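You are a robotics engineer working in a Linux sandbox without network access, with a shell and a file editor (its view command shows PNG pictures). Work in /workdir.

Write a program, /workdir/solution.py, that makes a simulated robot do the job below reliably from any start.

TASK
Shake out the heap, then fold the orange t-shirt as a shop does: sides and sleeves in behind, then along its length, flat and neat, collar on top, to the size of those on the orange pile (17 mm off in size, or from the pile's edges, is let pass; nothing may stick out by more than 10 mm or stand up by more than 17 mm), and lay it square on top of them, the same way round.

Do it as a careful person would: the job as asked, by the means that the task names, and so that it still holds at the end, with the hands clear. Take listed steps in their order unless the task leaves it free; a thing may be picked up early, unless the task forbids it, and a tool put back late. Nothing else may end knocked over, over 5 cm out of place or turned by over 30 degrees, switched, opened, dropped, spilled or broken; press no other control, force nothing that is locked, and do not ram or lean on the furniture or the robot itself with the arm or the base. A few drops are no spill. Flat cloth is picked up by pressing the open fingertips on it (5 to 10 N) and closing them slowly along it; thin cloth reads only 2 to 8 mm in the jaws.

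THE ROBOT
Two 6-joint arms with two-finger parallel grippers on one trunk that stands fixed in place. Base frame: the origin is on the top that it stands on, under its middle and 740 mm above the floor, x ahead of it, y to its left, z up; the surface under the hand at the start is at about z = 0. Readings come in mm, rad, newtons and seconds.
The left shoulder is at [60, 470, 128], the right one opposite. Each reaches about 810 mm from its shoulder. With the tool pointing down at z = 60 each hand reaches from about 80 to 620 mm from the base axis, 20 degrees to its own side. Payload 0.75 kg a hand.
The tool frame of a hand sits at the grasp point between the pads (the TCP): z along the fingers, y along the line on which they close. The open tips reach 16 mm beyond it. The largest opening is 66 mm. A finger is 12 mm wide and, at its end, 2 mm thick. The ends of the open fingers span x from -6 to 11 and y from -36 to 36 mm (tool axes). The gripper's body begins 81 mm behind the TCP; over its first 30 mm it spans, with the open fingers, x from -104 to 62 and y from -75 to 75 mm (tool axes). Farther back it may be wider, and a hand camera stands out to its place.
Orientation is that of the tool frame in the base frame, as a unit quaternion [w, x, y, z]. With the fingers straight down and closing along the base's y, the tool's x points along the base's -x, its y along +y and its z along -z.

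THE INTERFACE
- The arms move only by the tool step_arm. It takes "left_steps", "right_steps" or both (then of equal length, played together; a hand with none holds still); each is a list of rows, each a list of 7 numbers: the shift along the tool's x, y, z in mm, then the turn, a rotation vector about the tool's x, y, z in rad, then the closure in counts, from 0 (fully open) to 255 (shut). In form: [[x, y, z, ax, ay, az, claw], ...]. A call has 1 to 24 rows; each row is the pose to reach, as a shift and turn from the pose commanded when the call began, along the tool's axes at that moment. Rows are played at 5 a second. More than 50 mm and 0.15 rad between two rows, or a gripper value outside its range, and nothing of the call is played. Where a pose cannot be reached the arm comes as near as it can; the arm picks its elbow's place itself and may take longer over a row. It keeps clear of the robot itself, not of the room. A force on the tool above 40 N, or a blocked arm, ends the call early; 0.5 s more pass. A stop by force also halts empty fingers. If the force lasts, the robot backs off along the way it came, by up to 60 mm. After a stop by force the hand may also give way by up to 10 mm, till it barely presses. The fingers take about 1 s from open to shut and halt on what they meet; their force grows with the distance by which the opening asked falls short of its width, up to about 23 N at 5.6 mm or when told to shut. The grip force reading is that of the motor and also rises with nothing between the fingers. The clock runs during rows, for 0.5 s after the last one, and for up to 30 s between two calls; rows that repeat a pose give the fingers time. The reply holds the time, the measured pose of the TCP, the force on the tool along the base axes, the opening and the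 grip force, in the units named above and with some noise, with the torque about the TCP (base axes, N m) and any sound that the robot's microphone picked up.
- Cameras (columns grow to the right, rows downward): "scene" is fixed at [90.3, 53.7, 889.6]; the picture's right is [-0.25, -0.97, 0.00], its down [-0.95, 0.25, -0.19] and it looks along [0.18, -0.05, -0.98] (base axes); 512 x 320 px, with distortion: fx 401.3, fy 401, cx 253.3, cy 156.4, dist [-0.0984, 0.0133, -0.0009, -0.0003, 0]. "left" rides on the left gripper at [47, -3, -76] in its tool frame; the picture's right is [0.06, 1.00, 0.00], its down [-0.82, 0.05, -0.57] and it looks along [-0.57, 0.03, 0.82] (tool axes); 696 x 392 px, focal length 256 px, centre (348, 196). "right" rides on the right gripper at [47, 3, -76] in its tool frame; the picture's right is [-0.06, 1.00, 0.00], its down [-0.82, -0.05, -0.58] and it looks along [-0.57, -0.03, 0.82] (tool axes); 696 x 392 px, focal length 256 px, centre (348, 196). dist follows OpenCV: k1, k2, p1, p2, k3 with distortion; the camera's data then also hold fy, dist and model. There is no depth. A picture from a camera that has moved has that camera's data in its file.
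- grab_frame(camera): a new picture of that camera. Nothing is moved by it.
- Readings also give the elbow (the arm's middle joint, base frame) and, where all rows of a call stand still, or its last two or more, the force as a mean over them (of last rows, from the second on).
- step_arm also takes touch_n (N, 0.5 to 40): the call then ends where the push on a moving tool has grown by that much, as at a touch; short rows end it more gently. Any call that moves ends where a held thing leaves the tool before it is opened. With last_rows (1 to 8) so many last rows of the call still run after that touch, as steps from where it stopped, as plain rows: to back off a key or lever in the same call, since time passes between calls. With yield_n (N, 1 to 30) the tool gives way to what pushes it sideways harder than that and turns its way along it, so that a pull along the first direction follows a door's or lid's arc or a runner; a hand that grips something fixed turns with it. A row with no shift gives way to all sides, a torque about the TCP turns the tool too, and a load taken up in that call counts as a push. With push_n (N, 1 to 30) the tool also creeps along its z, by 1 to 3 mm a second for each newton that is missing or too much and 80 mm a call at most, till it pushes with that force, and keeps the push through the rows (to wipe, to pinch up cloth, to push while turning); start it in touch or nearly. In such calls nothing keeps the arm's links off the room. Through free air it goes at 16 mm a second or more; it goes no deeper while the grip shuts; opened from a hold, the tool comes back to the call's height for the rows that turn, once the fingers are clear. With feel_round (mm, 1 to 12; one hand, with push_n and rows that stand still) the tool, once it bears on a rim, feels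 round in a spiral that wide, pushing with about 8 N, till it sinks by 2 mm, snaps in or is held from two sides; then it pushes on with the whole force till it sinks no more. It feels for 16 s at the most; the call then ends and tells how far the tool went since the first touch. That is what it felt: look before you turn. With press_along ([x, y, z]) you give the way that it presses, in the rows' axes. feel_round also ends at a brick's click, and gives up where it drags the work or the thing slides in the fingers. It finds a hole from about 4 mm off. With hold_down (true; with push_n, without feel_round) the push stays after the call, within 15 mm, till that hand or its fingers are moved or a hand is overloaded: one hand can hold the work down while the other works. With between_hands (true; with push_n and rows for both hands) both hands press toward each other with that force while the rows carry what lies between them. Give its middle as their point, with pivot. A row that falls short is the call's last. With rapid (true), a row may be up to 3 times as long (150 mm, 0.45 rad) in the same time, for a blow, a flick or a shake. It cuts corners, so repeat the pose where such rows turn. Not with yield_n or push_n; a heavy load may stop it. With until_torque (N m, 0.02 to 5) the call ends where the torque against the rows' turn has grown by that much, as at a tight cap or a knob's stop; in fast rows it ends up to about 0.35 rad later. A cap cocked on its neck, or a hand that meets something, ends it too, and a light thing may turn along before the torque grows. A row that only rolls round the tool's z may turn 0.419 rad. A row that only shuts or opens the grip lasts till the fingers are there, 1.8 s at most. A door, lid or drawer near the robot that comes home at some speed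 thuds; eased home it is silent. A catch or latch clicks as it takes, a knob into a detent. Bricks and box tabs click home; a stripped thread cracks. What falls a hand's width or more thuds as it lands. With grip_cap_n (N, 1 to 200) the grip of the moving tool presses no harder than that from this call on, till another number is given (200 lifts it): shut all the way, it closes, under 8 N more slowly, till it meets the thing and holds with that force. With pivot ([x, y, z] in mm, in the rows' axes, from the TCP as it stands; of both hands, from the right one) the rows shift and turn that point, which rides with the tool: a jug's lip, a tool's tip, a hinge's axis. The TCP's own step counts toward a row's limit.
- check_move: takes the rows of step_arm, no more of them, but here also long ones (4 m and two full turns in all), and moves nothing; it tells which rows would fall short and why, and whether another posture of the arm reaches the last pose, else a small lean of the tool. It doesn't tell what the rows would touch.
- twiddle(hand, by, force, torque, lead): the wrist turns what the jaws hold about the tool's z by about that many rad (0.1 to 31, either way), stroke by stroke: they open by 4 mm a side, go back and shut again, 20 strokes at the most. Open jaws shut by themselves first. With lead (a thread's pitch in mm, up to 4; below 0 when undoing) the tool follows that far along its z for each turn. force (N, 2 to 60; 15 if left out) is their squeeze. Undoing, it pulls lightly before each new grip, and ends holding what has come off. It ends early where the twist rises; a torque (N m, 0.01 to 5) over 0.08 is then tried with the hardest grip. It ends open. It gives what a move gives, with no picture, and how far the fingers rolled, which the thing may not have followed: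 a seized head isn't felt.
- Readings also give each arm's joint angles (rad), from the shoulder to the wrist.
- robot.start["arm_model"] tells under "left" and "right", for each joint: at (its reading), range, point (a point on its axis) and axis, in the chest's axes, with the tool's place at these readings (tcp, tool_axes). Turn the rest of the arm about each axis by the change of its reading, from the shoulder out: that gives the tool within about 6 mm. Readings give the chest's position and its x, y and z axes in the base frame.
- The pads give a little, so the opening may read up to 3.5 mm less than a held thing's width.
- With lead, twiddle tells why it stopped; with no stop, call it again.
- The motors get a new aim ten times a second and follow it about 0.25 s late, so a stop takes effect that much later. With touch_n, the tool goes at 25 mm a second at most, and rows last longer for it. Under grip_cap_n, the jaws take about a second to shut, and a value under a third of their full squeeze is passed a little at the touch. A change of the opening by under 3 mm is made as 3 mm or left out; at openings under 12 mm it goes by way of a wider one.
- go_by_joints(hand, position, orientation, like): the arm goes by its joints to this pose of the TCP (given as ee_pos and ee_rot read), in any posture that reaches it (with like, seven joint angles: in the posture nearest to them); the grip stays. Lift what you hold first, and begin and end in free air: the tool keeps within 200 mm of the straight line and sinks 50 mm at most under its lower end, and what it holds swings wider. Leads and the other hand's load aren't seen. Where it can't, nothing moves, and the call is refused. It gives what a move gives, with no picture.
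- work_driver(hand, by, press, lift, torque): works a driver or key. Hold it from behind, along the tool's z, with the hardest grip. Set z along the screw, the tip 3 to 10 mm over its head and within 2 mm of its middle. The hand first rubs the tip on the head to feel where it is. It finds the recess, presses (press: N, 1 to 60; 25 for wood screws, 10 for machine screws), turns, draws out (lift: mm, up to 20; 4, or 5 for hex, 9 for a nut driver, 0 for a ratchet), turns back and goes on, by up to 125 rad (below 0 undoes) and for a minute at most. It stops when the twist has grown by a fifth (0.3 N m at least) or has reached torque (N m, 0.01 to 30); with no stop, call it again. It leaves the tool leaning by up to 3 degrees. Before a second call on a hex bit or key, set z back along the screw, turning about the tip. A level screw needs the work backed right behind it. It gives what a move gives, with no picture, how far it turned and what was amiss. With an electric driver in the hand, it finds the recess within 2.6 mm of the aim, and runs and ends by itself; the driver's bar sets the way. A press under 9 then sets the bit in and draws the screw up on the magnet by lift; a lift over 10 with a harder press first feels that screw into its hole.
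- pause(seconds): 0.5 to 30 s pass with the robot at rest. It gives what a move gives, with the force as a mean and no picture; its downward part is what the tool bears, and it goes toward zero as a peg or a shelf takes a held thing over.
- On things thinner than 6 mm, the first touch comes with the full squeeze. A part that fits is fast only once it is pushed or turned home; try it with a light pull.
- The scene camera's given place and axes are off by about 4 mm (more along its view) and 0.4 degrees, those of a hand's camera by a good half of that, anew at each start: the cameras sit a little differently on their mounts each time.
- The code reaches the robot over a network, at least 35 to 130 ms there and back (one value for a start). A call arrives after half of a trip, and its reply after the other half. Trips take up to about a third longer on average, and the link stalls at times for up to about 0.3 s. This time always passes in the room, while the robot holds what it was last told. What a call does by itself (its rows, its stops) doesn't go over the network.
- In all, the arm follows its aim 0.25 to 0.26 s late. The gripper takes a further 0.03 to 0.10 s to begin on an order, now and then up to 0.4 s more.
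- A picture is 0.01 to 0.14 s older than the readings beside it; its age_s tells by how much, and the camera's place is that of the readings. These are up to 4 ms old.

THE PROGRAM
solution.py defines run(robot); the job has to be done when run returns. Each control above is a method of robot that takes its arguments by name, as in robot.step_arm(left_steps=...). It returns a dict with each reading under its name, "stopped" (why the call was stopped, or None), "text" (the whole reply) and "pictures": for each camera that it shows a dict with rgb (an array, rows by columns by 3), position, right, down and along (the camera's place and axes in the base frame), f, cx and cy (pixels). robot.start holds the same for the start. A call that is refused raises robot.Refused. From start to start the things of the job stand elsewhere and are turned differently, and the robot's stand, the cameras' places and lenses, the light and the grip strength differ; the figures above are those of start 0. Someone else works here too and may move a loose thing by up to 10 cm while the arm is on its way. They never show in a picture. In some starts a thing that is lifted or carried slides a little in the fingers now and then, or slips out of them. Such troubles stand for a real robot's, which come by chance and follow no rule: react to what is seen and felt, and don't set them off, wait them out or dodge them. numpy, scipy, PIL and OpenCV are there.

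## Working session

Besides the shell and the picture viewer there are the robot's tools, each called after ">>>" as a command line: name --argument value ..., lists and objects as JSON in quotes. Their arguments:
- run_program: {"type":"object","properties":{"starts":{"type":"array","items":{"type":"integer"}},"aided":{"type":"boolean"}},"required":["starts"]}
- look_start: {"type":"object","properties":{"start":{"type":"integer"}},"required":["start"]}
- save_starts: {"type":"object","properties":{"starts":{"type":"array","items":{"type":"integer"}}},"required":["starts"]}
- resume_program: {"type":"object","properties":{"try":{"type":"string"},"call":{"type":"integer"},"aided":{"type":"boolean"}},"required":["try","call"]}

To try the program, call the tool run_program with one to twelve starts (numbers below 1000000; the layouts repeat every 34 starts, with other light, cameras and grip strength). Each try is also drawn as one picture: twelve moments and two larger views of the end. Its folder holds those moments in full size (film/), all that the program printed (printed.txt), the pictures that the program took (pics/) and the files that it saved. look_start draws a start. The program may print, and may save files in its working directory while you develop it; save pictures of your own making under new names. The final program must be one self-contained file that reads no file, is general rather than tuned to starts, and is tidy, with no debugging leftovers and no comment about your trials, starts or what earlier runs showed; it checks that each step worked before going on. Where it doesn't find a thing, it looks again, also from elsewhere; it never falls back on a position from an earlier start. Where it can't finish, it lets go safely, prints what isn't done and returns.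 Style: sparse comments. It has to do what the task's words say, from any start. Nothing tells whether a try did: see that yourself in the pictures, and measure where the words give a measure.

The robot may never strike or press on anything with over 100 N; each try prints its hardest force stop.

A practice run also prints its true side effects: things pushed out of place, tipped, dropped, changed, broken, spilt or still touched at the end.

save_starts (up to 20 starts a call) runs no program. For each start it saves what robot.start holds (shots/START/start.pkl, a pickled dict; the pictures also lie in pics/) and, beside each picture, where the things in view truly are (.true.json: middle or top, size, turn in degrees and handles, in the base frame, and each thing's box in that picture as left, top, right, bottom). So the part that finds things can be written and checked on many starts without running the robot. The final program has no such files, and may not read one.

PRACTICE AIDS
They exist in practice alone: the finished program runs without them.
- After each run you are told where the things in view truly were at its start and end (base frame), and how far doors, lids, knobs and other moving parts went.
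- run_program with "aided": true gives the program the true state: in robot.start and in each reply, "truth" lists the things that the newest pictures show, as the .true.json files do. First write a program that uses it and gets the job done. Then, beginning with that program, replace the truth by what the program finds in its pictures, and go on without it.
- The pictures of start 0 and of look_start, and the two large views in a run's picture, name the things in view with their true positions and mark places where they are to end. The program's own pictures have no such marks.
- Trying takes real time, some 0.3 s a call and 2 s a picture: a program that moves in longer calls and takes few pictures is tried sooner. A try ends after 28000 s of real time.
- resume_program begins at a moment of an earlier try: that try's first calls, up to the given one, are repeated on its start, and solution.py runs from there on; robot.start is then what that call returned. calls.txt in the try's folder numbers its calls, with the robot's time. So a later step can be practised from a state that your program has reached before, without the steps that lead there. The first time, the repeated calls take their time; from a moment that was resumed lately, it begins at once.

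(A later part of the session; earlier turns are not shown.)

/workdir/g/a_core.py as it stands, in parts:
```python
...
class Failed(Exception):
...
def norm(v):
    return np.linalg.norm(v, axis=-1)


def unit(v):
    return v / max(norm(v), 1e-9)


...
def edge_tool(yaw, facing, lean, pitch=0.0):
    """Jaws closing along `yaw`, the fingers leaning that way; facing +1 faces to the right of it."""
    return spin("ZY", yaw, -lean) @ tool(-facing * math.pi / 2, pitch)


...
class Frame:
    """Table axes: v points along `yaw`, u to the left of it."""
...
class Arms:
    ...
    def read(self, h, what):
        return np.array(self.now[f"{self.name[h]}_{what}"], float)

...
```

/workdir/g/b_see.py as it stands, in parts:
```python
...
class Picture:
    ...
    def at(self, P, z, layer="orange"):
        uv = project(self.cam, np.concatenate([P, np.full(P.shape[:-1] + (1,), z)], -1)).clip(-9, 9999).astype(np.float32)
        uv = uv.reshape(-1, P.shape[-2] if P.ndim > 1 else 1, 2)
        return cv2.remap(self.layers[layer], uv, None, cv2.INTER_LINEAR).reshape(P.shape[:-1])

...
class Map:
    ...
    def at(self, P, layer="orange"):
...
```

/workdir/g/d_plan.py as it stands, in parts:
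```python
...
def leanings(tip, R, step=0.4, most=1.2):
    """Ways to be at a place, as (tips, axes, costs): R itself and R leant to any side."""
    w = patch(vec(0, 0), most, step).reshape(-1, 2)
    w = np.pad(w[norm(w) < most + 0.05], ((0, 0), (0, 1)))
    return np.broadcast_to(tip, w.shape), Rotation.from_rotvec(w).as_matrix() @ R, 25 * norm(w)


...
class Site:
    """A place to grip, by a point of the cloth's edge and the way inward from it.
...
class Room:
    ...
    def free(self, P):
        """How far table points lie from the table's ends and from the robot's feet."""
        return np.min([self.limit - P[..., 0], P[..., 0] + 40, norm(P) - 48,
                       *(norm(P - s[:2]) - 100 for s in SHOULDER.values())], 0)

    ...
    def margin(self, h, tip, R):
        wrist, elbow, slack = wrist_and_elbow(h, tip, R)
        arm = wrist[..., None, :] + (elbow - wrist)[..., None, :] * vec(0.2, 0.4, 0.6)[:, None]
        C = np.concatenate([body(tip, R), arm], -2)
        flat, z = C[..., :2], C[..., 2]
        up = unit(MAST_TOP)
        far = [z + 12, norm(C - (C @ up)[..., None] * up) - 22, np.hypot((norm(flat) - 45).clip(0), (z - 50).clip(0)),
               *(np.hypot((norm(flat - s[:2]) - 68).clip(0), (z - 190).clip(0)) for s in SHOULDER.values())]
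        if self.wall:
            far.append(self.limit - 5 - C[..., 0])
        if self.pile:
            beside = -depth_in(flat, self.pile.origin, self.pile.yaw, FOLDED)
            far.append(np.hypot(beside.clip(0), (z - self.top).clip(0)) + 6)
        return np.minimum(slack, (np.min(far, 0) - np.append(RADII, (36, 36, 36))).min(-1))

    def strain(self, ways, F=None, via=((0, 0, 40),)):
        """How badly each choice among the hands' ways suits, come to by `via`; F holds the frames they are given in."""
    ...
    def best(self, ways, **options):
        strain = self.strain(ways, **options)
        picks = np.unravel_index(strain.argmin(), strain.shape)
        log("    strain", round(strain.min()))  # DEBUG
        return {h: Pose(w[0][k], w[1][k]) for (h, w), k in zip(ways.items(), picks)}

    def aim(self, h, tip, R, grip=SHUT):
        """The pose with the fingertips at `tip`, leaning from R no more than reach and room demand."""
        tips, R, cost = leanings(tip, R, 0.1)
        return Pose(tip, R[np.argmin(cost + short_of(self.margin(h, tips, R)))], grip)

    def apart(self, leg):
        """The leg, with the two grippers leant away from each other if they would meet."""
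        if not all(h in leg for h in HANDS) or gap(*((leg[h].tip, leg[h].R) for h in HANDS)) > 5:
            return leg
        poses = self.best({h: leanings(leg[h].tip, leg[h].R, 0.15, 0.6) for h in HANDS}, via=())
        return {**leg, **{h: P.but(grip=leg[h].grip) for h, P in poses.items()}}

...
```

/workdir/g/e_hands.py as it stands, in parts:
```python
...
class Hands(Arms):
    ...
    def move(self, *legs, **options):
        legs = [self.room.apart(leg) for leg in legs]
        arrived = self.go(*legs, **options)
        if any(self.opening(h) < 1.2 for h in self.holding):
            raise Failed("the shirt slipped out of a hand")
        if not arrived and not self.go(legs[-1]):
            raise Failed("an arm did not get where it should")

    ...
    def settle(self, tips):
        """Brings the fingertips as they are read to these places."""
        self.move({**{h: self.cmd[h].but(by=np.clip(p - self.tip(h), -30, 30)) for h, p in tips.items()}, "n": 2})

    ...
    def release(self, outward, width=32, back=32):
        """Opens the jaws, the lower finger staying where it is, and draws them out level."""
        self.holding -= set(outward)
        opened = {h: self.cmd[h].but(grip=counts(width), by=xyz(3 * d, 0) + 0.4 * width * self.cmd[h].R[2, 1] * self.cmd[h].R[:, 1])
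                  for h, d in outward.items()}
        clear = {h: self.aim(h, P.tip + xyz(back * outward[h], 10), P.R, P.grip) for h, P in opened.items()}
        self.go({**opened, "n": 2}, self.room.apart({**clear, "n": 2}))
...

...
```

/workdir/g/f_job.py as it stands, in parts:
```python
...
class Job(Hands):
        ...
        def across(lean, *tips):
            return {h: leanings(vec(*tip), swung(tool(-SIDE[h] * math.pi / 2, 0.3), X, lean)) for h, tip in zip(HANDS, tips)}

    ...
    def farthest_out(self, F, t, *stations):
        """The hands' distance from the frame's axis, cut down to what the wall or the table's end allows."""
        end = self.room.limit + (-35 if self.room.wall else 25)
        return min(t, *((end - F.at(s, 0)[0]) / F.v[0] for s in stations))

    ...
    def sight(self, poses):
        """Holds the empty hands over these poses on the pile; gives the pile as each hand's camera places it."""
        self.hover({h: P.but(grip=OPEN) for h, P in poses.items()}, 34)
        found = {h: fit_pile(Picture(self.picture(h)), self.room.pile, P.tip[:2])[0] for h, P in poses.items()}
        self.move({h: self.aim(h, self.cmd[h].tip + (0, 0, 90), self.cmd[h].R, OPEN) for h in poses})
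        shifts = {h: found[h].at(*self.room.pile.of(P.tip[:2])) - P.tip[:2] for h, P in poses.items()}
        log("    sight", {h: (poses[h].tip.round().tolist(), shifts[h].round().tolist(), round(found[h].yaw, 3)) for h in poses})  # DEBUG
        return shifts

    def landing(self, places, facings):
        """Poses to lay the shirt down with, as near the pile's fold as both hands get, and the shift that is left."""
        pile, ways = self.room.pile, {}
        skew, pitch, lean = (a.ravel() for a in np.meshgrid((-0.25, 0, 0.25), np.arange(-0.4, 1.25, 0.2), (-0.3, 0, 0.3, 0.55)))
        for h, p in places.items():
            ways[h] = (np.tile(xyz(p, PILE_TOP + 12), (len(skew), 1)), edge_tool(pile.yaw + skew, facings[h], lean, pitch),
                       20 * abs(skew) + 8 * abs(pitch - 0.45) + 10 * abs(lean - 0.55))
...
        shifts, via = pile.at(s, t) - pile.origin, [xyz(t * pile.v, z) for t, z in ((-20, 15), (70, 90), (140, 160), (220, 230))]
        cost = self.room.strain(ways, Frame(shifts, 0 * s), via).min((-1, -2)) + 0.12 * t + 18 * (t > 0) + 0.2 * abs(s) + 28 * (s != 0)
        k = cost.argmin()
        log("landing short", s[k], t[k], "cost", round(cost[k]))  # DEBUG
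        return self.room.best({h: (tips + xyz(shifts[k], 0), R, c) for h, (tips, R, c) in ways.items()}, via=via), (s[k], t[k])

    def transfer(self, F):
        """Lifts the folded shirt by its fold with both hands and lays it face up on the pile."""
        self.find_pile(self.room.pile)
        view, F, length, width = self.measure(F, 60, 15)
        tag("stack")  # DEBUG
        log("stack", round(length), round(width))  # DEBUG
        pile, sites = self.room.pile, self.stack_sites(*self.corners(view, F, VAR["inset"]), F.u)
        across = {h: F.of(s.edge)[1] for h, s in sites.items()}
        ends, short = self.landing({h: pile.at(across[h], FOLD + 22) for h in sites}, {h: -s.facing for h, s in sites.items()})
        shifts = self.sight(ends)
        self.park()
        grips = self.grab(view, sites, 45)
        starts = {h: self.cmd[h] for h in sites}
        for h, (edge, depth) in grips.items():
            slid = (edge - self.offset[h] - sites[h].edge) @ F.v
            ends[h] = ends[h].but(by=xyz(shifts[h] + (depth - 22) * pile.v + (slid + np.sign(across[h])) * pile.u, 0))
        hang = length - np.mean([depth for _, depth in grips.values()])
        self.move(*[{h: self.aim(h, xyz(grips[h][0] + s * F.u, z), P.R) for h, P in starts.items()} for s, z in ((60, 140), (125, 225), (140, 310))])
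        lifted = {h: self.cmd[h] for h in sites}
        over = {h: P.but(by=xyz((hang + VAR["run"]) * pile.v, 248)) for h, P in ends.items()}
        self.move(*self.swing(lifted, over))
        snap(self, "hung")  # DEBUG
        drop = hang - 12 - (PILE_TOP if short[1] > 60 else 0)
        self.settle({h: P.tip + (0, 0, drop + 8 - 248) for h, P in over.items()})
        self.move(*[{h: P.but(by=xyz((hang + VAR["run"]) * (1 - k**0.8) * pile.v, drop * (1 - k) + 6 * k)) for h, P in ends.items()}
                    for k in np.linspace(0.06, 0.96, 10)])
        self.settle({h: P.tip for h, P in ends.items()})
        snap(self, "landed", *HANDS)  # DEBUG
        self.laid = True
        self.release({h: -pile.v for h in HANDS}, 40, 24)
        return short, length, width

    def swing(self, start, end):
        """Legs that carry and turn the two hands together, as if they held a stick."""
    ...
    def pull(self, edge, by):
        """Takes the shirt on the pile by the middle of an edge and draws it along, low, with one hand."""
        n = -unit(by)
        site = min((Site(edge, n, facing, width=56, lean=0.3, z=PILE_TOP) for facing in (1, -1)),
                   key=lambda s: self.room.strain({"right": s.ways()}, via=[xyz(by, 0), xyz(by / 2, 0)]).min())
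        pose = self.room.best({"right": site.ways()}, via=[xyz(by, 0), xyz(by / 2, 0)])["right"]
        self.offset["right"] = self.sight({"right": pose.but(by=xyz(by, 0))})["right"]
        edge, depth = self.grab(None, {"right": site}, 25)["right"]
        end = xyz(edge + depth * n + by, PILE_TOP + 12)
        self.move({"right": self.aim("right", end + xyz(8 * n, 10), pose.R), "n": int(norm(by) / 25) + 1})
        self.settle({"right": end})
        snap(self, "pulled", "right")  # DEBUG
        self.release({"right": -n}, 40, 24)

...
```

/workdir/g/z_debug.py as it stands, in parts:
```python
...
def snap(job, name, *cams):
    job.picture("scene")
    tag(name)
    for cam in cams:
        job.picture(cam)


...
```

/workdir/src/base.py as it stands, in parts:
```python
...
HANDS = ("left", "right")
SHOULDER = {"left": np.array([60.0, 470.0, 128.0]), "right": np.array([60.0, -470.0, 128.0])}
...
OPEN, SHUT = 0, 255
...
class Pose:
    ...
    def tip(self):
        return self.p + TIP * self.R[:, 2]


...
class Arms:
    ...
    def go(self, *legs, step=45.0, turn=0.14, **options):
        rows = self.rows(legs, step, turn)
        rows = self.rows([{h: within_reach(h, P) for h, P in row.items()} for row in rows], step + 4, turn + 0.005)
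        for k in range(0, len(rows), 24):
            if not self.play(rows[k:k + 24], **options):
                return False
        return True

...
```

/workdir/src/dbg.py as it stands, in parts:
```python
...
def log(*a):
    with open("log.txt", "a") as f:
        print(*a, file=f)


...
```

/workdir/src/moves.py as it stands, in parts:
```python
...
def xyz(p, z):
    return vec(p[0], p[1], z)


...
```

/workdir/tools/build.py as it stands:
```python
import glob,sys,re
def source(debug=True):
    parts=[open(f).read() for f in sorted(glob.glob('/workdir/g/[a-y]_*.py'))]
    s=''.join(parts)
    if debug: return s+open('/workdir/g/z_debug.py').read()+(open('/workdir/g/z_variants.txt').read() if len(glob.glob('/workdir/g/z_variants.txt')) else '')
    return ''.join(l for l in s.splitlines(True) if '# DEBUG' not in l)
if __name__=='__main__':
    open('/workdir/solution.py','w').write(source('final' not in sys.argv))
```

```bash
cd /workdir; python3 - <<'E'
s=open('g/d_plan.py').read()
s=s.replace('''        return np.minimum(slack, (np.min(far, 0) - np.append(RADII, (36, 36, 36))).min(-1))''','''        foot = np.maximum(norm(tip[..., :2] - SHOULDER[h][:2]) - 112, tip[..., 2] - 90)
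        return np.minimum(np.minimum(slack, foot), (np.min(far, 0) - np.append(RADII, (36, 36, 36))).min(-1))''')
open('g/d_plan.py','w').write(s)

s=open('g/e_hands.py').read()
s=s.replace('''        self.move({h: self.aim(h, self.cmd[h].tip + (0, 0, 90), self.cmd[h].R, P.grip) for h, P in opened.items()})''','''        self.rise(outward)

    def rise(self, hands):
        up = {}
        for h in hands:
            P = self.cmd[h]
            out = (P.tip - SHOULDER[h])[:2]
            up[h] = self.aim(h, P.tip + xyz(unit(out) * np.clip(170 - norm(out), 0, 50), 90), P.R, P.grip)
        self.go(self.room.apart(up))''')
open('g/e_hands.py','w').write(s)

s=open('g/f_job.py').read()
s=s.replace('''        self.move({h: self.aim(h, self.cmd[h].tip + (0, 0, 90), self.cmd[h].R, OPEN) for h in poses})
''','''        self.rise(poses)
''')
s=s.replace("end = self.room.limit + (-35 if self.room.wall else 25)","end = min(self.room.limit + (-35 if self.room.wall else 25), 630)")
a=s.index("    def landing(");b=s.index("    def transfer(")
s=s[:a]+'''    def landing(self, places, facings):
        """Finds poses to lay the shirt down with, as near the pile's fold as both hands get, and tries them empty.

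        Gives them, each hand's offset there, and by how much they fall short across and along the pile."""
        room, pile, ways, starts = self.room, self.room.pile, {}, {}
        skew, pitch, lean = (a.ravel() for a in np.meshgrid((-0.25, 0, 0.25), np.arange(-0.4, 1.25, 0.2), (-0.3, 0, 0.3, 0.55)))
        for h, p in places.items():
            ways[h] = (np.tile(xyz(p, PILE_TOP + 12), (len(skew), 1)), edge_tool(pile.yaw + skew, facings[h], lean, pitch),
                       20 * abs(skew) + 8 * abs(pitch - 0.45) + 10 * abs(lean - 0.55))
            starts[h] = leanings(xyz(p + 225 * pile.v, 250), edge_tool(pile.yaw, facings[h], 0, 0.6), 0.3, 0.9)
        s, t = (a.ravel() for a in np.meshgrid((-120, -90, -60, -35, 0, 35, 60, 90, 120), (0, *range(40, 181, 20))))
        shifted, via = Frame(pile.at(s, t) - pile.origin, 0 * s), [xyz(-20 * pile.v, 15), xyz(70 * pile.v, 90)]
        cost = room.strain(ways, shifted, via).min((-1, -2)) + 0.5 * room.strain(starts, shifted, ()).min((-1, -2))
        cost += 0.12 * t + 18 * (t > 0) + 0.2 * abs(s) + (s != 0) * (28 + (10 - room.free(pile.at(s + 95 * np.sign(s), t - 110))).clip(0))
        for _ in range(4):
            k = cost.argmin()
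            log("landing short", s[k], t[k], "cost", round(cost[k]))  # DEBUG
            poses = room.best({h: (tips + xyz(shifted.origin[k], 0), R, c) for h, (tips, R, c) in ways.items()}, via=via)
            try:
                return poses, self.sight(poses), (s[k], t[k])
            except Failed:
                self.rise(HANDS)
                cost[(abs(s) <= abs(s[k])) & (t <= t[k] + 20)] = np.inf
        raise Failed("the hands do not reach the pile together")

'''+s[b:]
s=s.replace('''        ends, short = self.landing({h: pile.at(across[h], FOLD + 22) for h in sites}, {h: -s.facing for h, s in sites.items()})
        shifts = self.sight(ends)
''','''        ends, shifts, short = self.landing({h: pile.at(across[h], FOLD + 22) for h in sites}, {h: -s.facing for h, s in sites.items()})
''')
a=s.index("        lifted = {h: self.cmd[h] for h in sites}");b=s.index('        self.settle({h: P.tip for h, P in ends')
s=s[:a]+'''        drop = hang - 12 - (PILE_TOP if short[1] > 60 else 0)

        def laying(k, z):
            return {h: self.aim(h, P.tip + xyz((hang + VAR["run"]) * (1 - k**0.8) * pile.v, z), P.R) for h, P in ends.items()}

        self.move(*self.swing(self.cmd, laying(0, 248)))
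        snap(self, "hung")  # DEBUG
        self.move(laying(0, drop + 8))
        self.settle({h: self.cmd[h].tip for h in HANDS})
        self.move(*[laying(k, drop * (1 - k) + 6 * k) for k in np.linspace(0.06, 0.96, 10)])
'''+s[b:]
s=s.replace('''        site = min((Site(edge, n, facing, width=56, lean=0.3, z=PILE_TOP) for facing in (1, -1)),
                   key=lambda s: self.room.strain({"right": s.ways()}, via=[xyz(by, 0), xyz(by / 2, 0)]).min())
        pose = self.room.best({"right": site.ways()}, via=[xyz(by, 0), xyz(by / 2, 0)])["right"]
''','''        via = [xyz(by, 0), xyz(by / 2, 0), (0, 0, 110)]
        site = min((Site(edge, n, facing, width=56, lean=0.3, z=PILE_TOP) for facing in (1, -1)),
                   key=lambda s: self.room.strain({"right": s.ways()}, via=via).min())
        pose = self.room.best({"right": site.ways()}, via=via)["right"]
''')
s=s.replace('''self.aim("right", end + xyz(8 * n, 10), pose.R)''','''self.aim("right", end + xyz(8 * n, 10), self.cmd["right"].R)''')
open('g/f_job.py','w').write(s)
E
export OMP_NUM_THREADS=1 OPENBLAS_NUM_THREADS=1; time python3 tools/fake3.py > /tmp/dry.txt; sed 's/\.0\b//g' /tmp/dry.txt | grep -v "^      : " | sed 's/cpu=[0-9.]* //; s/\] \[[0-9. -]*\] 0.35 c[0-9]*/]/' | cut -c1-200
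```

```text
0 t=177 lim 646 pile [  99. -257.] [282. -63.] 0.13 c10 [290. -93.] 0 c36 ['drag 130 moved 131 29', 'landing short 0 0 cost 17'] strains [0, 0, 0, 0, 2, 12, 13, 5]
1 t=173 lim 562 pile [345. 298.] [ 264. -109.] 0 c9 [272. -75.] -0.14 c26 ['drag 210 moved 210 29', 'landing short 0 0 cost 21'] strains [0, 0, 0, 1, 0, 11, 1]
2 t=177 lim 598 pile [  20. -252.] [282. -63.] 0.13 c10 [204. -75.] 0.27 c39 ['drag 150 moved 152 29', 'landing short 0 0 cost 32'] strains [0, 0, 0, 0, 7, 28, 1]
      flat: left 0 row 14 [[95, 348, 122]]
      stack: left 2 row 16 [[-15, -105, 180]]
3 t=179 lim 742 pile [ 150. -202.] [314. -45.] -0.07 c18 [272. -57.] -0.14 c36 ['drag 110 moved 110 29', 'landing short 0 0 cost 13'] strains [4, 0, 0, 0, 0, 10, 7]
4 t=181 lim 550 pile [  -7. -217.] [ 300. -127.] 0 c10 [222. -75.] 0.34 c40 ['drag 110 moved 111 29', 'landing short 0 0 cost 15'] strains [0, 0, 0, 0, 11, 15, 2]
      stack: left -28 row 15 [[-7, -41, 186]]
      stack: left -29 row 3 [[-7, -41, 197]]
      hung: left -45 row 12 [[-3, -144, 176]]
      landed: left -34 row 2 [[-46, -85, 176]]
5 t=196 lim 552 pile [341. 236.] [282. -63.] 0.13 c10 [276. -57.] -0.07 c32 ['drag 170 moved 170 29', 'landing short 0 140 cost 45'] strains [0, 0, 0, 1, 0, 11, 1, 0, 0]
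6 t=196 lim 542 pile [314. 333.] [282. -63.] 0.13 c10 [290. -75.] 0 c27 ['drag 190 moved 189 29', 'landing short -60 0 cost 53'] strains [0, 0, 0, 1, 0, 9, 1, 0, 0]
7 t=181 lim 504 pile [315. 154.] [282. -27.] 0.2 c18 [172.  57.] -0.27 c56 ['drag 190 moved 191 29', 'landing short 0 0 cost 3'] strains [11, 0, 0, 1, 0, 3, 1]
8 t=182 lim 548 pile [ -40. -235.] [282. -63.] 0.13 c10 [204. -75.] 0.27 c39 ['drag 150 moved 150 29', 'landing short 0 0 cost 14'] strains [0, 0, 0, 0, 8, 10, 1]
      flat: left -3 row 14 [[86, 347, 112]]
      stack: left -30 row 14 [[9, -5, 190]]
      stack: left -28 row 4 [[9, -5, 200]]
      hung: left -32 row 9 [[8, -166, 196]]
      landed: left -42 row 4 [[-2, -6, 183]]
9 t=179 lim 690 pile [  78. -217.] [264. -81.] 0.06 c11 [272. -75.] -0.14 c36 ['drag 90 moved 90 29', 'landing short 0 0 cost 13'] strains [4, 0, 0, 1, 0, 9, 7]
10 t=177 lim 742 pile [ 120. -252.] [300. -63.] 0.14 c12 [290. -93.] 0 c36 ['drag 130 moved 130 29', 'landing short 0 0 cost 14'] strains [6, 0, 0, 0, 2, 9, 13, 5]
11 t=178 lim 752 pile [ 181. -209.] [318. -45.] 0 c17 [272. -75.] -0.14 c36 ['drag 90 moved 90 29', 'landing short 0 0 cost 10'] strains [0, 0, 0, 1, 0, 5, 7]
12 t=177 lim 556 pile [321. 254.] [282. -63.] 0.13 c10 [290. -75.] 0 c27 ['drag 190 moved 189 29', 'landing short 0 0 cost 20'] strains [0, 1, 0, 1, 0, 16, 1]
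13 t=178 lim 560 pile [324. 267.] [282. -63.] 0.13 c10 [272. -75.] -0.14 c27 ['drag 210 moved 211 29', 'landing short 0 0 cost 39'] strains [0, 0, 0, 1, 0, 35, 1]
      landed: left -10 row 4 [[415, -35, 183]]
14 t=175 lim 742 pile [ 190. -245.] [232. -95.] 0 c9 [204. -75.] 0.27 c39 ['drag 150 moved 152 29', 'landing short 0 0 cost 16'] strains [11, 0, 0, 0, 8, 12, 1]
      flat: left 0 row 14 [[87, 343, 112]]
15 t=180 lim 514 pile [252. 191.] [286. -63.] 0.14 c13 [222. -25.] -0.13 c43 ['drag 190 moved 190 29', 'landing short 0 0 cost 11'] strains [11, 0, 0, 0, 2, 11, 2]
      flat: right 2 row 1 [[133, 2, 6]]
16 t=176 lim 698 pile [  89. -270.] [ 332. -127.] 0 c10 [290. -93.] 0 c36 ['drag 130 moved 130 29', 'landing short 0 0 cost 21'] strains [0, 0, 0, 0, 2, 13, 13, 5]
17 t=176 lim 742 pile [ 164. -238.] [282. -63.] 0.13 c11 [272. -75.] -0.14 c36 ['drag 90 moved 90 29', 'landing short 0 0 cost 15'] strains [4, 0, 0, 1, 0, 1, 9]
18 t=178 lim 534 pile [  -3. -210.] [300. -81.] 0.13 c12 [222. -57.] 0.34 c41 ['drag 130 moved 131 29', 'landing short 0 0 cost 16'] strains [0, 0, 0, 2, 4, 16, 2]
      flat: left -5 row 14 [[75, 354, 112]]
      stack: left -39 row 16 [[-42, -79, 180]]
      stack: left -33 row 1 [[-42, -79, 192]]
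      hung: left -47 row 9 [[16, -136, 178]]
      landed: left -24 row 3 [[-11, -25, 179]]
19 t=183 lim 598 pile [   6. -219.] [300. -81.] 0.13 c11 [240. -75.] 0.2 c41 ['drag 110 moved 110 29', 'landing short 0 0 cost 17'] strains [4, 0, 0, 0, 6, 17, 1]
      flat: left -11 row 3 [[63, 370, 22]]
      stack: left -38 row 16 [[-38, -92, 180]]
      stack: left -39 row 1 [[-38, -92, 192]]
      hung: left -50 row 11 [[20, -142, 177]]
      landed: left -25 row 4 [[18, -4, 183]]
20 t=192 lim 552 pile [351. 309.] [ 264. -109.] 0 c9 [290. -75.] 0 c27 ['drag 190 moved 192 29', 'landing short 0 100 cost 53'] strains [0, 0, 0, 1, 0, 11, 1, 0, 0]
21 t=197 lim 554 pile [309. 376.] [ 264. -109.] 0 c9 [290. -75.] 0 c27 ['drag 190 moved 190 29', 'landing short 0 180 cost 76'] strains [0, 0, 0, 1, 0, 32, 1, 0, 0]
22 t=179 lim 554 pile [331. 136.] [268.   5.] 0.07 c24 [190.  57.] -0.33 c53 ['drag 190 moved 190 29', 'landing short 0 0 cost 2'] strains [1, 0, 0, 1, 0, 2, 1]
23 t=184 lim 546 pile [ -40. -250.] [ 282. -177.] 0 c13 [240. -75.] 0.13 c69 ['    hidden [186. 299.]', '    hidden [184. 298.]', 'drag 110 moved 107 29', 'landing short 0 0 cost 14'] strains [0, 0, 0
      flat: left -11 row 3 [[94, 375, 19]]
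      stack: left -36 row 16 [[-45, -81, 183]]
      stack: left -30 row 2 [[-45, -81, 195]]
      hung: left -36 row 7 [[8, -180, 196]]
      landed: left -43 row 4 [[-2, -18, 183]]
24 t=184 lim 496 pile [ -96. -222.] [ 232. -109.] 0 c10 [190. -75.] 0.27 c36 ['drag 150 moved 151 29', 'landing short 0 0 cost 15'] strains [0, 0, 0, 0, 7, 11, 2]
      flat: left 0 row 14 [[73, 344, 112]]
      dragged: left 0 row 8 [[82, 17, 146]]
      stack: left -15 row 14 [[-15, -2, 192]]
      stack: left -15 row 5 [[-15, -2, 202]]
      hung: left -34 row 8 [[-54, -134, 211]]
      landed: left -20 row 5 [[-24, -9, 185]]
25 t=182 lim 532 pile [ -85. -200.] [ 268. -109.] 0 c9 [204. -75.] 0.27 c39 ['drag 150 moved 151 29', 'landing short 0 0 cost 7'] strains [0, 0, 0, 0, 8, 7, 1]
      flat: left 0 row 14 [[95, 347, 122]]
      stack: left -36 row 13 [[-14, 24, 190]]
      stack: left -36 row 4 [[-14, 24, 200]]
      hung: left -34 row 9 [[-58, -131, 177]]
      landed: left -20 row 5 [[-10, 33, 185]]
26 t=178 lim 650 pile [  33. -202.] [282. -63.] 0.13 c10 [290. -93.] 0 c37 ['drag 130 moved 130 29', 'landing short 0 0 cost 27'] strains [0, 0, 0, 0, 3, 24, 12, 5]
      landed: left 1 row 1 [[-26, -48, 170]]
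27 t=181 lim 540 pile [ -70. -235.] [ 268. -109.] 0 c9 [204. -75.] 0.27 c39 ['drag 150 moved 150 29', 'landing short 0 0 cost 10'] strains [0, 0, 0, 0, 8, 6, 1]
      flat: left 2 row 14 [[88, 341, 112]]
      stack: left -36 row 14 [[-3, 3, 190]]
      stack: left -34 row 4 [[-3, 3, 200]]
      hung: left -41 row 9 [[-17, -169, 195]]
      landed: left -45 row 4 [[-14, -0, 183]]
28 t=217 lim 548 pile [351. 392.] [282. -63.] 0.13 c10 [290. -75.] 0 c27 ['drag 190 moved 190 29', 'landing short -90 120 cost 94'] strains [0, 0, 0, 1, 0, 11, 1, 0, 0, 0, 0]
      hung: left 0 row 1 [[135, -212, 198]]
29 t=178 lim 606 pile [  46. -238.] [282. -63.] 0.13 c10 [204. -75.] 0.27 c39 ['drag 150 moved 151 29', 'landing short 0 0 cost 37'] strains [0, 0, 0, 0, 8, 35, 1]
      flat: left 0 row 14 [[95, 348, 122]]
30 t=197 lim 552 pile [327. 384.] [ 264. -109.] 0 c9 [290. -75.] 0 c27 ['drag 190 moved 190 29', 'landing short -120 0 cost 67'] strains [0, 0, 0, 1, 0, 11, 1, 0, 0]
31 t=182 lim 760 pile [ 199. -219.] [382. -95.] -0.2 c25 [276. -57.] -0.13 c56 ['    hidden [270. 324.]', '    hidden [270. 324.]', 'drag 110 moved 112 29', 'landing short 0 0 cost 16'] strains [0, 0,
32 t=178 lim 558 pile [351. 156.] [300. -45.] 0.2 c14 [190.  57.] -0.33 c53 ['drag 190 moved 192 29', 'landing short 0 0 cost 8'] strains [7, 0, 0, 1, 0, 4, 1]
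33 t=180 lim 594 pile [ -23. -249.] [ 264. -109.] 0 c9 [204. -75.] 0.27 c39 ['drag 150 moved 150 29', 'landing short 0 0 cost 15'] strains [0, 0, 0, 0, 7, 11, 1]
      stack: left -28 row 14 [[16, -19, 190]]
      stack: left -26 row 4 [[16, -19, 200]]
      hung: left -33 row 10 [[2, -180, 178]]
      landed: left -40 row 4 [[6, -23, 183]]
real	3m11.286s
user	5m59.985s
sys	0m15.837s
```

```bash
cd /workdir && ls && wc -l g/* && cat g/a_core.py
```

```text
g
pics
runs
shots
solution.py
src
start0
tools
view
  209 g/a_core.py
  146 g/b_see.py
  127 g/c_find.py
  135 g/d_plan.py
  137 g/e_hands.py
  421 g/f_job.py
   68 g/z_debug.py
 1243 total
"""Shakes out a t-shirt, folds it as a shop does and lays it on the pile. Lengths in mm, angles in rad."""
import contextlib
import itertools
import math
import re

import cv2
import numpy as np
from scipy.spatial.transform import Rotation

HANDS = ("left", "right")
SIDE = {"left": 1, "right": -1}
SHOULDER = {"left": np.array([60.0, 470.0, 128.0]), "right": np.array([60.0, -470.0, 128.0])}
MAST_TOP = np.array([-140.0, 0.0, 680.0])
X, Y = np.eye(2)
DOWN = np.diag([-1.0, 1.0, -1.0])
OPEN, SHUT = 0, 255
TIP = 16.0
# The gripper and wrist as balls, in tool axes from the fingertips.
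BALLS = np.array([(0, 55, -112), (0, -55, -112), (-82, 0, -115), (40, 0, -100), (0, 0, -120), (0, 0, -170), (0, 0, -216)], float)
RADII = np.array([22, 22, 25, 24, 40, 40, 44], float)

# Landmarks of the flat shirt as (from the hem, from the centre line).
HEM, ARMPIT, CUFF_LOW, CUFF, SEAM, COLLAR, NAPE = np.array(
    [(0, 154), (250, 150), (238, 180), (305, 232), (385, 150), (430, 58), (414, 0)], float)
# Length and width of a folded shirt, of the pile's outline without the collar's points, and of the board under it.
FOLDED, PILE, BOARD = np.array([(229, 189), (219, 187), (280, 230)], float)
PILE_TOP = 50.0
# The size folded to, and where the fold comes to lie along the pile.
LENGTH, WIDTH, FOLD = 225.0, 183.0, -107.0


class Failed(Exception):
    pass


def vec(*a):
    return np.array(a, float)


def xyz(p, z):
    return vec(p[0], p[1], z)


def norm(v):
    return np.linalg.norm(v, axis=-1)


def unit(v):
    return v / max(norm(v), 1e-9)


def wrap(a):
    return (a + math.pi) % (2 * math.pi) - math.pi


def heading(a):
    return np.stack([np.cos(a), np.sin(a)], -1)


def angle_of(v):
    return np.arctan2(v[..., 1], v[..., 0])


def left_of(u):
    return np.stack([-u[..., 1], u[..., 0]], -1)


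def turned(v, angle):
    return math.cos(angle) * v + math.sin(angle) * left_of(v)


def counts(width):
    return SHUT * (1 - width / 66)


def spin(axes, *angles):
    return Rotation.from_euler(axes, np.stack(np.broadcast_arrays(*angles), -1)).as_matrix()


def tool(yaw, pitch=0.0):
    """Tool axes facing `yaw`, jaws closing across it, the fingers swung forward by `pitch`."""
    return spin("ZY", yaw, -pitch) @ DOWN


def edge_tool(yaw, facing, lean, pitch=0.0):
    """Jaws closing along `yaw`, the fingers leaning that way; facing +1 faces to the right of it."""
    return spin("ZY", yaw, -lean) @ tool(-facing * math.pi / 2, pitch)


def swung(R, toward, angle):
    """The tool axes R with the fingers swung toward a level direction."""
    return Rotation.from_rotvec(angle * vec(toward[1], -toward[0], 0)).as_matrix() @ R


def turn_between(a, b):
    return Rotation.from_matrix(a.T @ b).as_rotvec()


class Frame:
    """Table axes: v points along `yaw`, u to the left of it."""

    def __init__(self, origin, yaw):
        self.origin, self.yaw = np.asarray(origin, float), yaw
        self.v = heading(yaw)
        self.u = left_of(self.v)

    def at(self, s, t):
        return self.origin + np.multiply.outer(s, self.u) + np.multiply.outer(t, self.v)

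    def of(self, p):
        return (p - self.origin) @ self.u, (p - self.origin) @ self.v


class Pose:
    """Where the fingertips are, the tool's axes and the closure."""

    def __init__(self, tip, R, grip=SHUT):
        self.tip, self.R, self.grip = np.array(tip, float), np.array(R, float), grip

    def but(self, by=(0, 0, 0), grip=None):
        return Pose(self.tip + by, self.R, self.grip if grip is None else grip)

    def toward(self, other, t):
        R = self.R @ Rotation.from_rotvec(t * turn_between(self.R, other.R)).as_matrix()
        return Pose(self.tip + t * (other.tip - self.tip), R, self.grip + t * (other.grip - self.grip))

    @property
    def tcp(self):
        return self.tip - TIP * self.R[:, 2]


class Arms:
    """Base-frame motion on top of step_arm. When mirrored, left and right swap in all that is read and sent."""

    def __init__(self, robot):
        self.robot, self.now = robot, robot.start
        self.flip, self.name = vec(1, 1, 1), {h: h for h in HANDS}
        self.cmd = {h: self.measured(h, OPEN if self.opening(h) > 30 else SHUT) for h in HANDS}

    def mirror(self):
        m = vec(1, -1, 1)
        other = dict(zip(HANDS, HANDS[::-1]))
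        self.flip, self.name = self.flip * m, {h: self.name[other[h]] for h in HANDS}
        self.cmd = {other[h]: Pose(P.tip * m, P.R * np.outer(m, m), P.grip) for h, P in self.cmd.items()}

    def read(self, h, what):
        return np.array(self.now[f"{self.name[h]}_{what}"], float)

    def measured(self, h, grip=SHUT):
        R = Rotation.from_quat(np.roll(self.read(h, "ee_rot"), -1)).as_matrix() * np.outer(self.flip, self.flip)
        return Pose(self.read(h, "ee_pos") * self.flip + TIP * R[:, 2], R, grip)

    def tip(self, h):
        return self.measured(h).tip

    def force(self, h):
        return self.read(h, "force") * self.flip

    def opening(self, h):
        return float(self.read(h, "opening"))

    def picture(self, camera):
        camera = self.name.get(camera, camera)
        cam = dict(self.robot.grab_frame(camera=camera)["pictures"][camera])
        return {**cam, **{k: np.array(cam[k], float) * self.flip for k in ("position", "right", "down", "along")}}

    def rows(self, legs, step, turn):
        """Cuts legs ({hand: Pose}, with an optional least row count "n") into rows."""
        hands = [h for h in HANDS if any(h in leg for leg in legs)]
        at, rows = {h: self.cmd[h] for h in hands}, []
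        for leg in legs:
            to = {h: leg.get(h, at[h]) for h in hands}
            n = max([leg.get("n", 1)] + [math.ceil(max(
                norm(to[h].tcp - at[h].tcp) / step, norm(turn_between(at[h].R, to[h].R)) / turn) - 1e-6) for h in hands])
            rows += [{h: at[h].toward(to[h], (k + 1) / n) for h in hands} for k in range(n)]
            at = to
        return rows

    def go(self, *legs, **options):
        """Plays the legs; False if the arms were stopped or fell short."""
        step, turn = (135, 0.4) if options.get("rapid") else (44, 0.135)
        rows = [{h: within_reach(h, P) for h, P in row.items()} for row in self.rows(legs, step, turn)]
        rows = self.rows(rows, step + 4, turn + 0.01)
        return all(self.play(rows[k:k + 24], **options) for k in range(0, len(rows), 24))

    def play(self, rows, **options):
        steps = {}
        for h in rows[0]:
            c = self.cmd[h]
            steps[self.name[h] + "_steps"] = [
                [*map(float, c.R.T @ (r[h].tcp - c.tcp) * self.flip),
                 *map(float, turn_between(c.R, r[h].R) * self.flip * self.flip[1]), int(round(r[h].grip))] for r in rows]
        way = options.get("press_along", vec(0, 0, 1))
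        if "press_along" in options:
            options["press_along"] = [float(v) for v in way * self.flip]
        self.now = self.robot.step_arm(**steps, **options)
        stopped, text = self.now["stopped"], self.now["text"]
        short = [int(k) for k in re.findall(r"out of reach[^\n]*?row (\d+)", text)]
        for h in rows[0]:
            last = rows[min(short) - 1 if short else -1][h]
            if stopped or self.name[h] + " hand out of reach" in text:
                last = self.measured(h, last.grip)
            elif "push_n" in options:
                down = last.R @ way
                last = last.but(by=down * (self.tip(h)[2] - 9 - last.tip[2]) / down[2])
            self.cmd[h] = last
        trace(self, rows, options)  # DEBUG
        return not (stopped or short)
```

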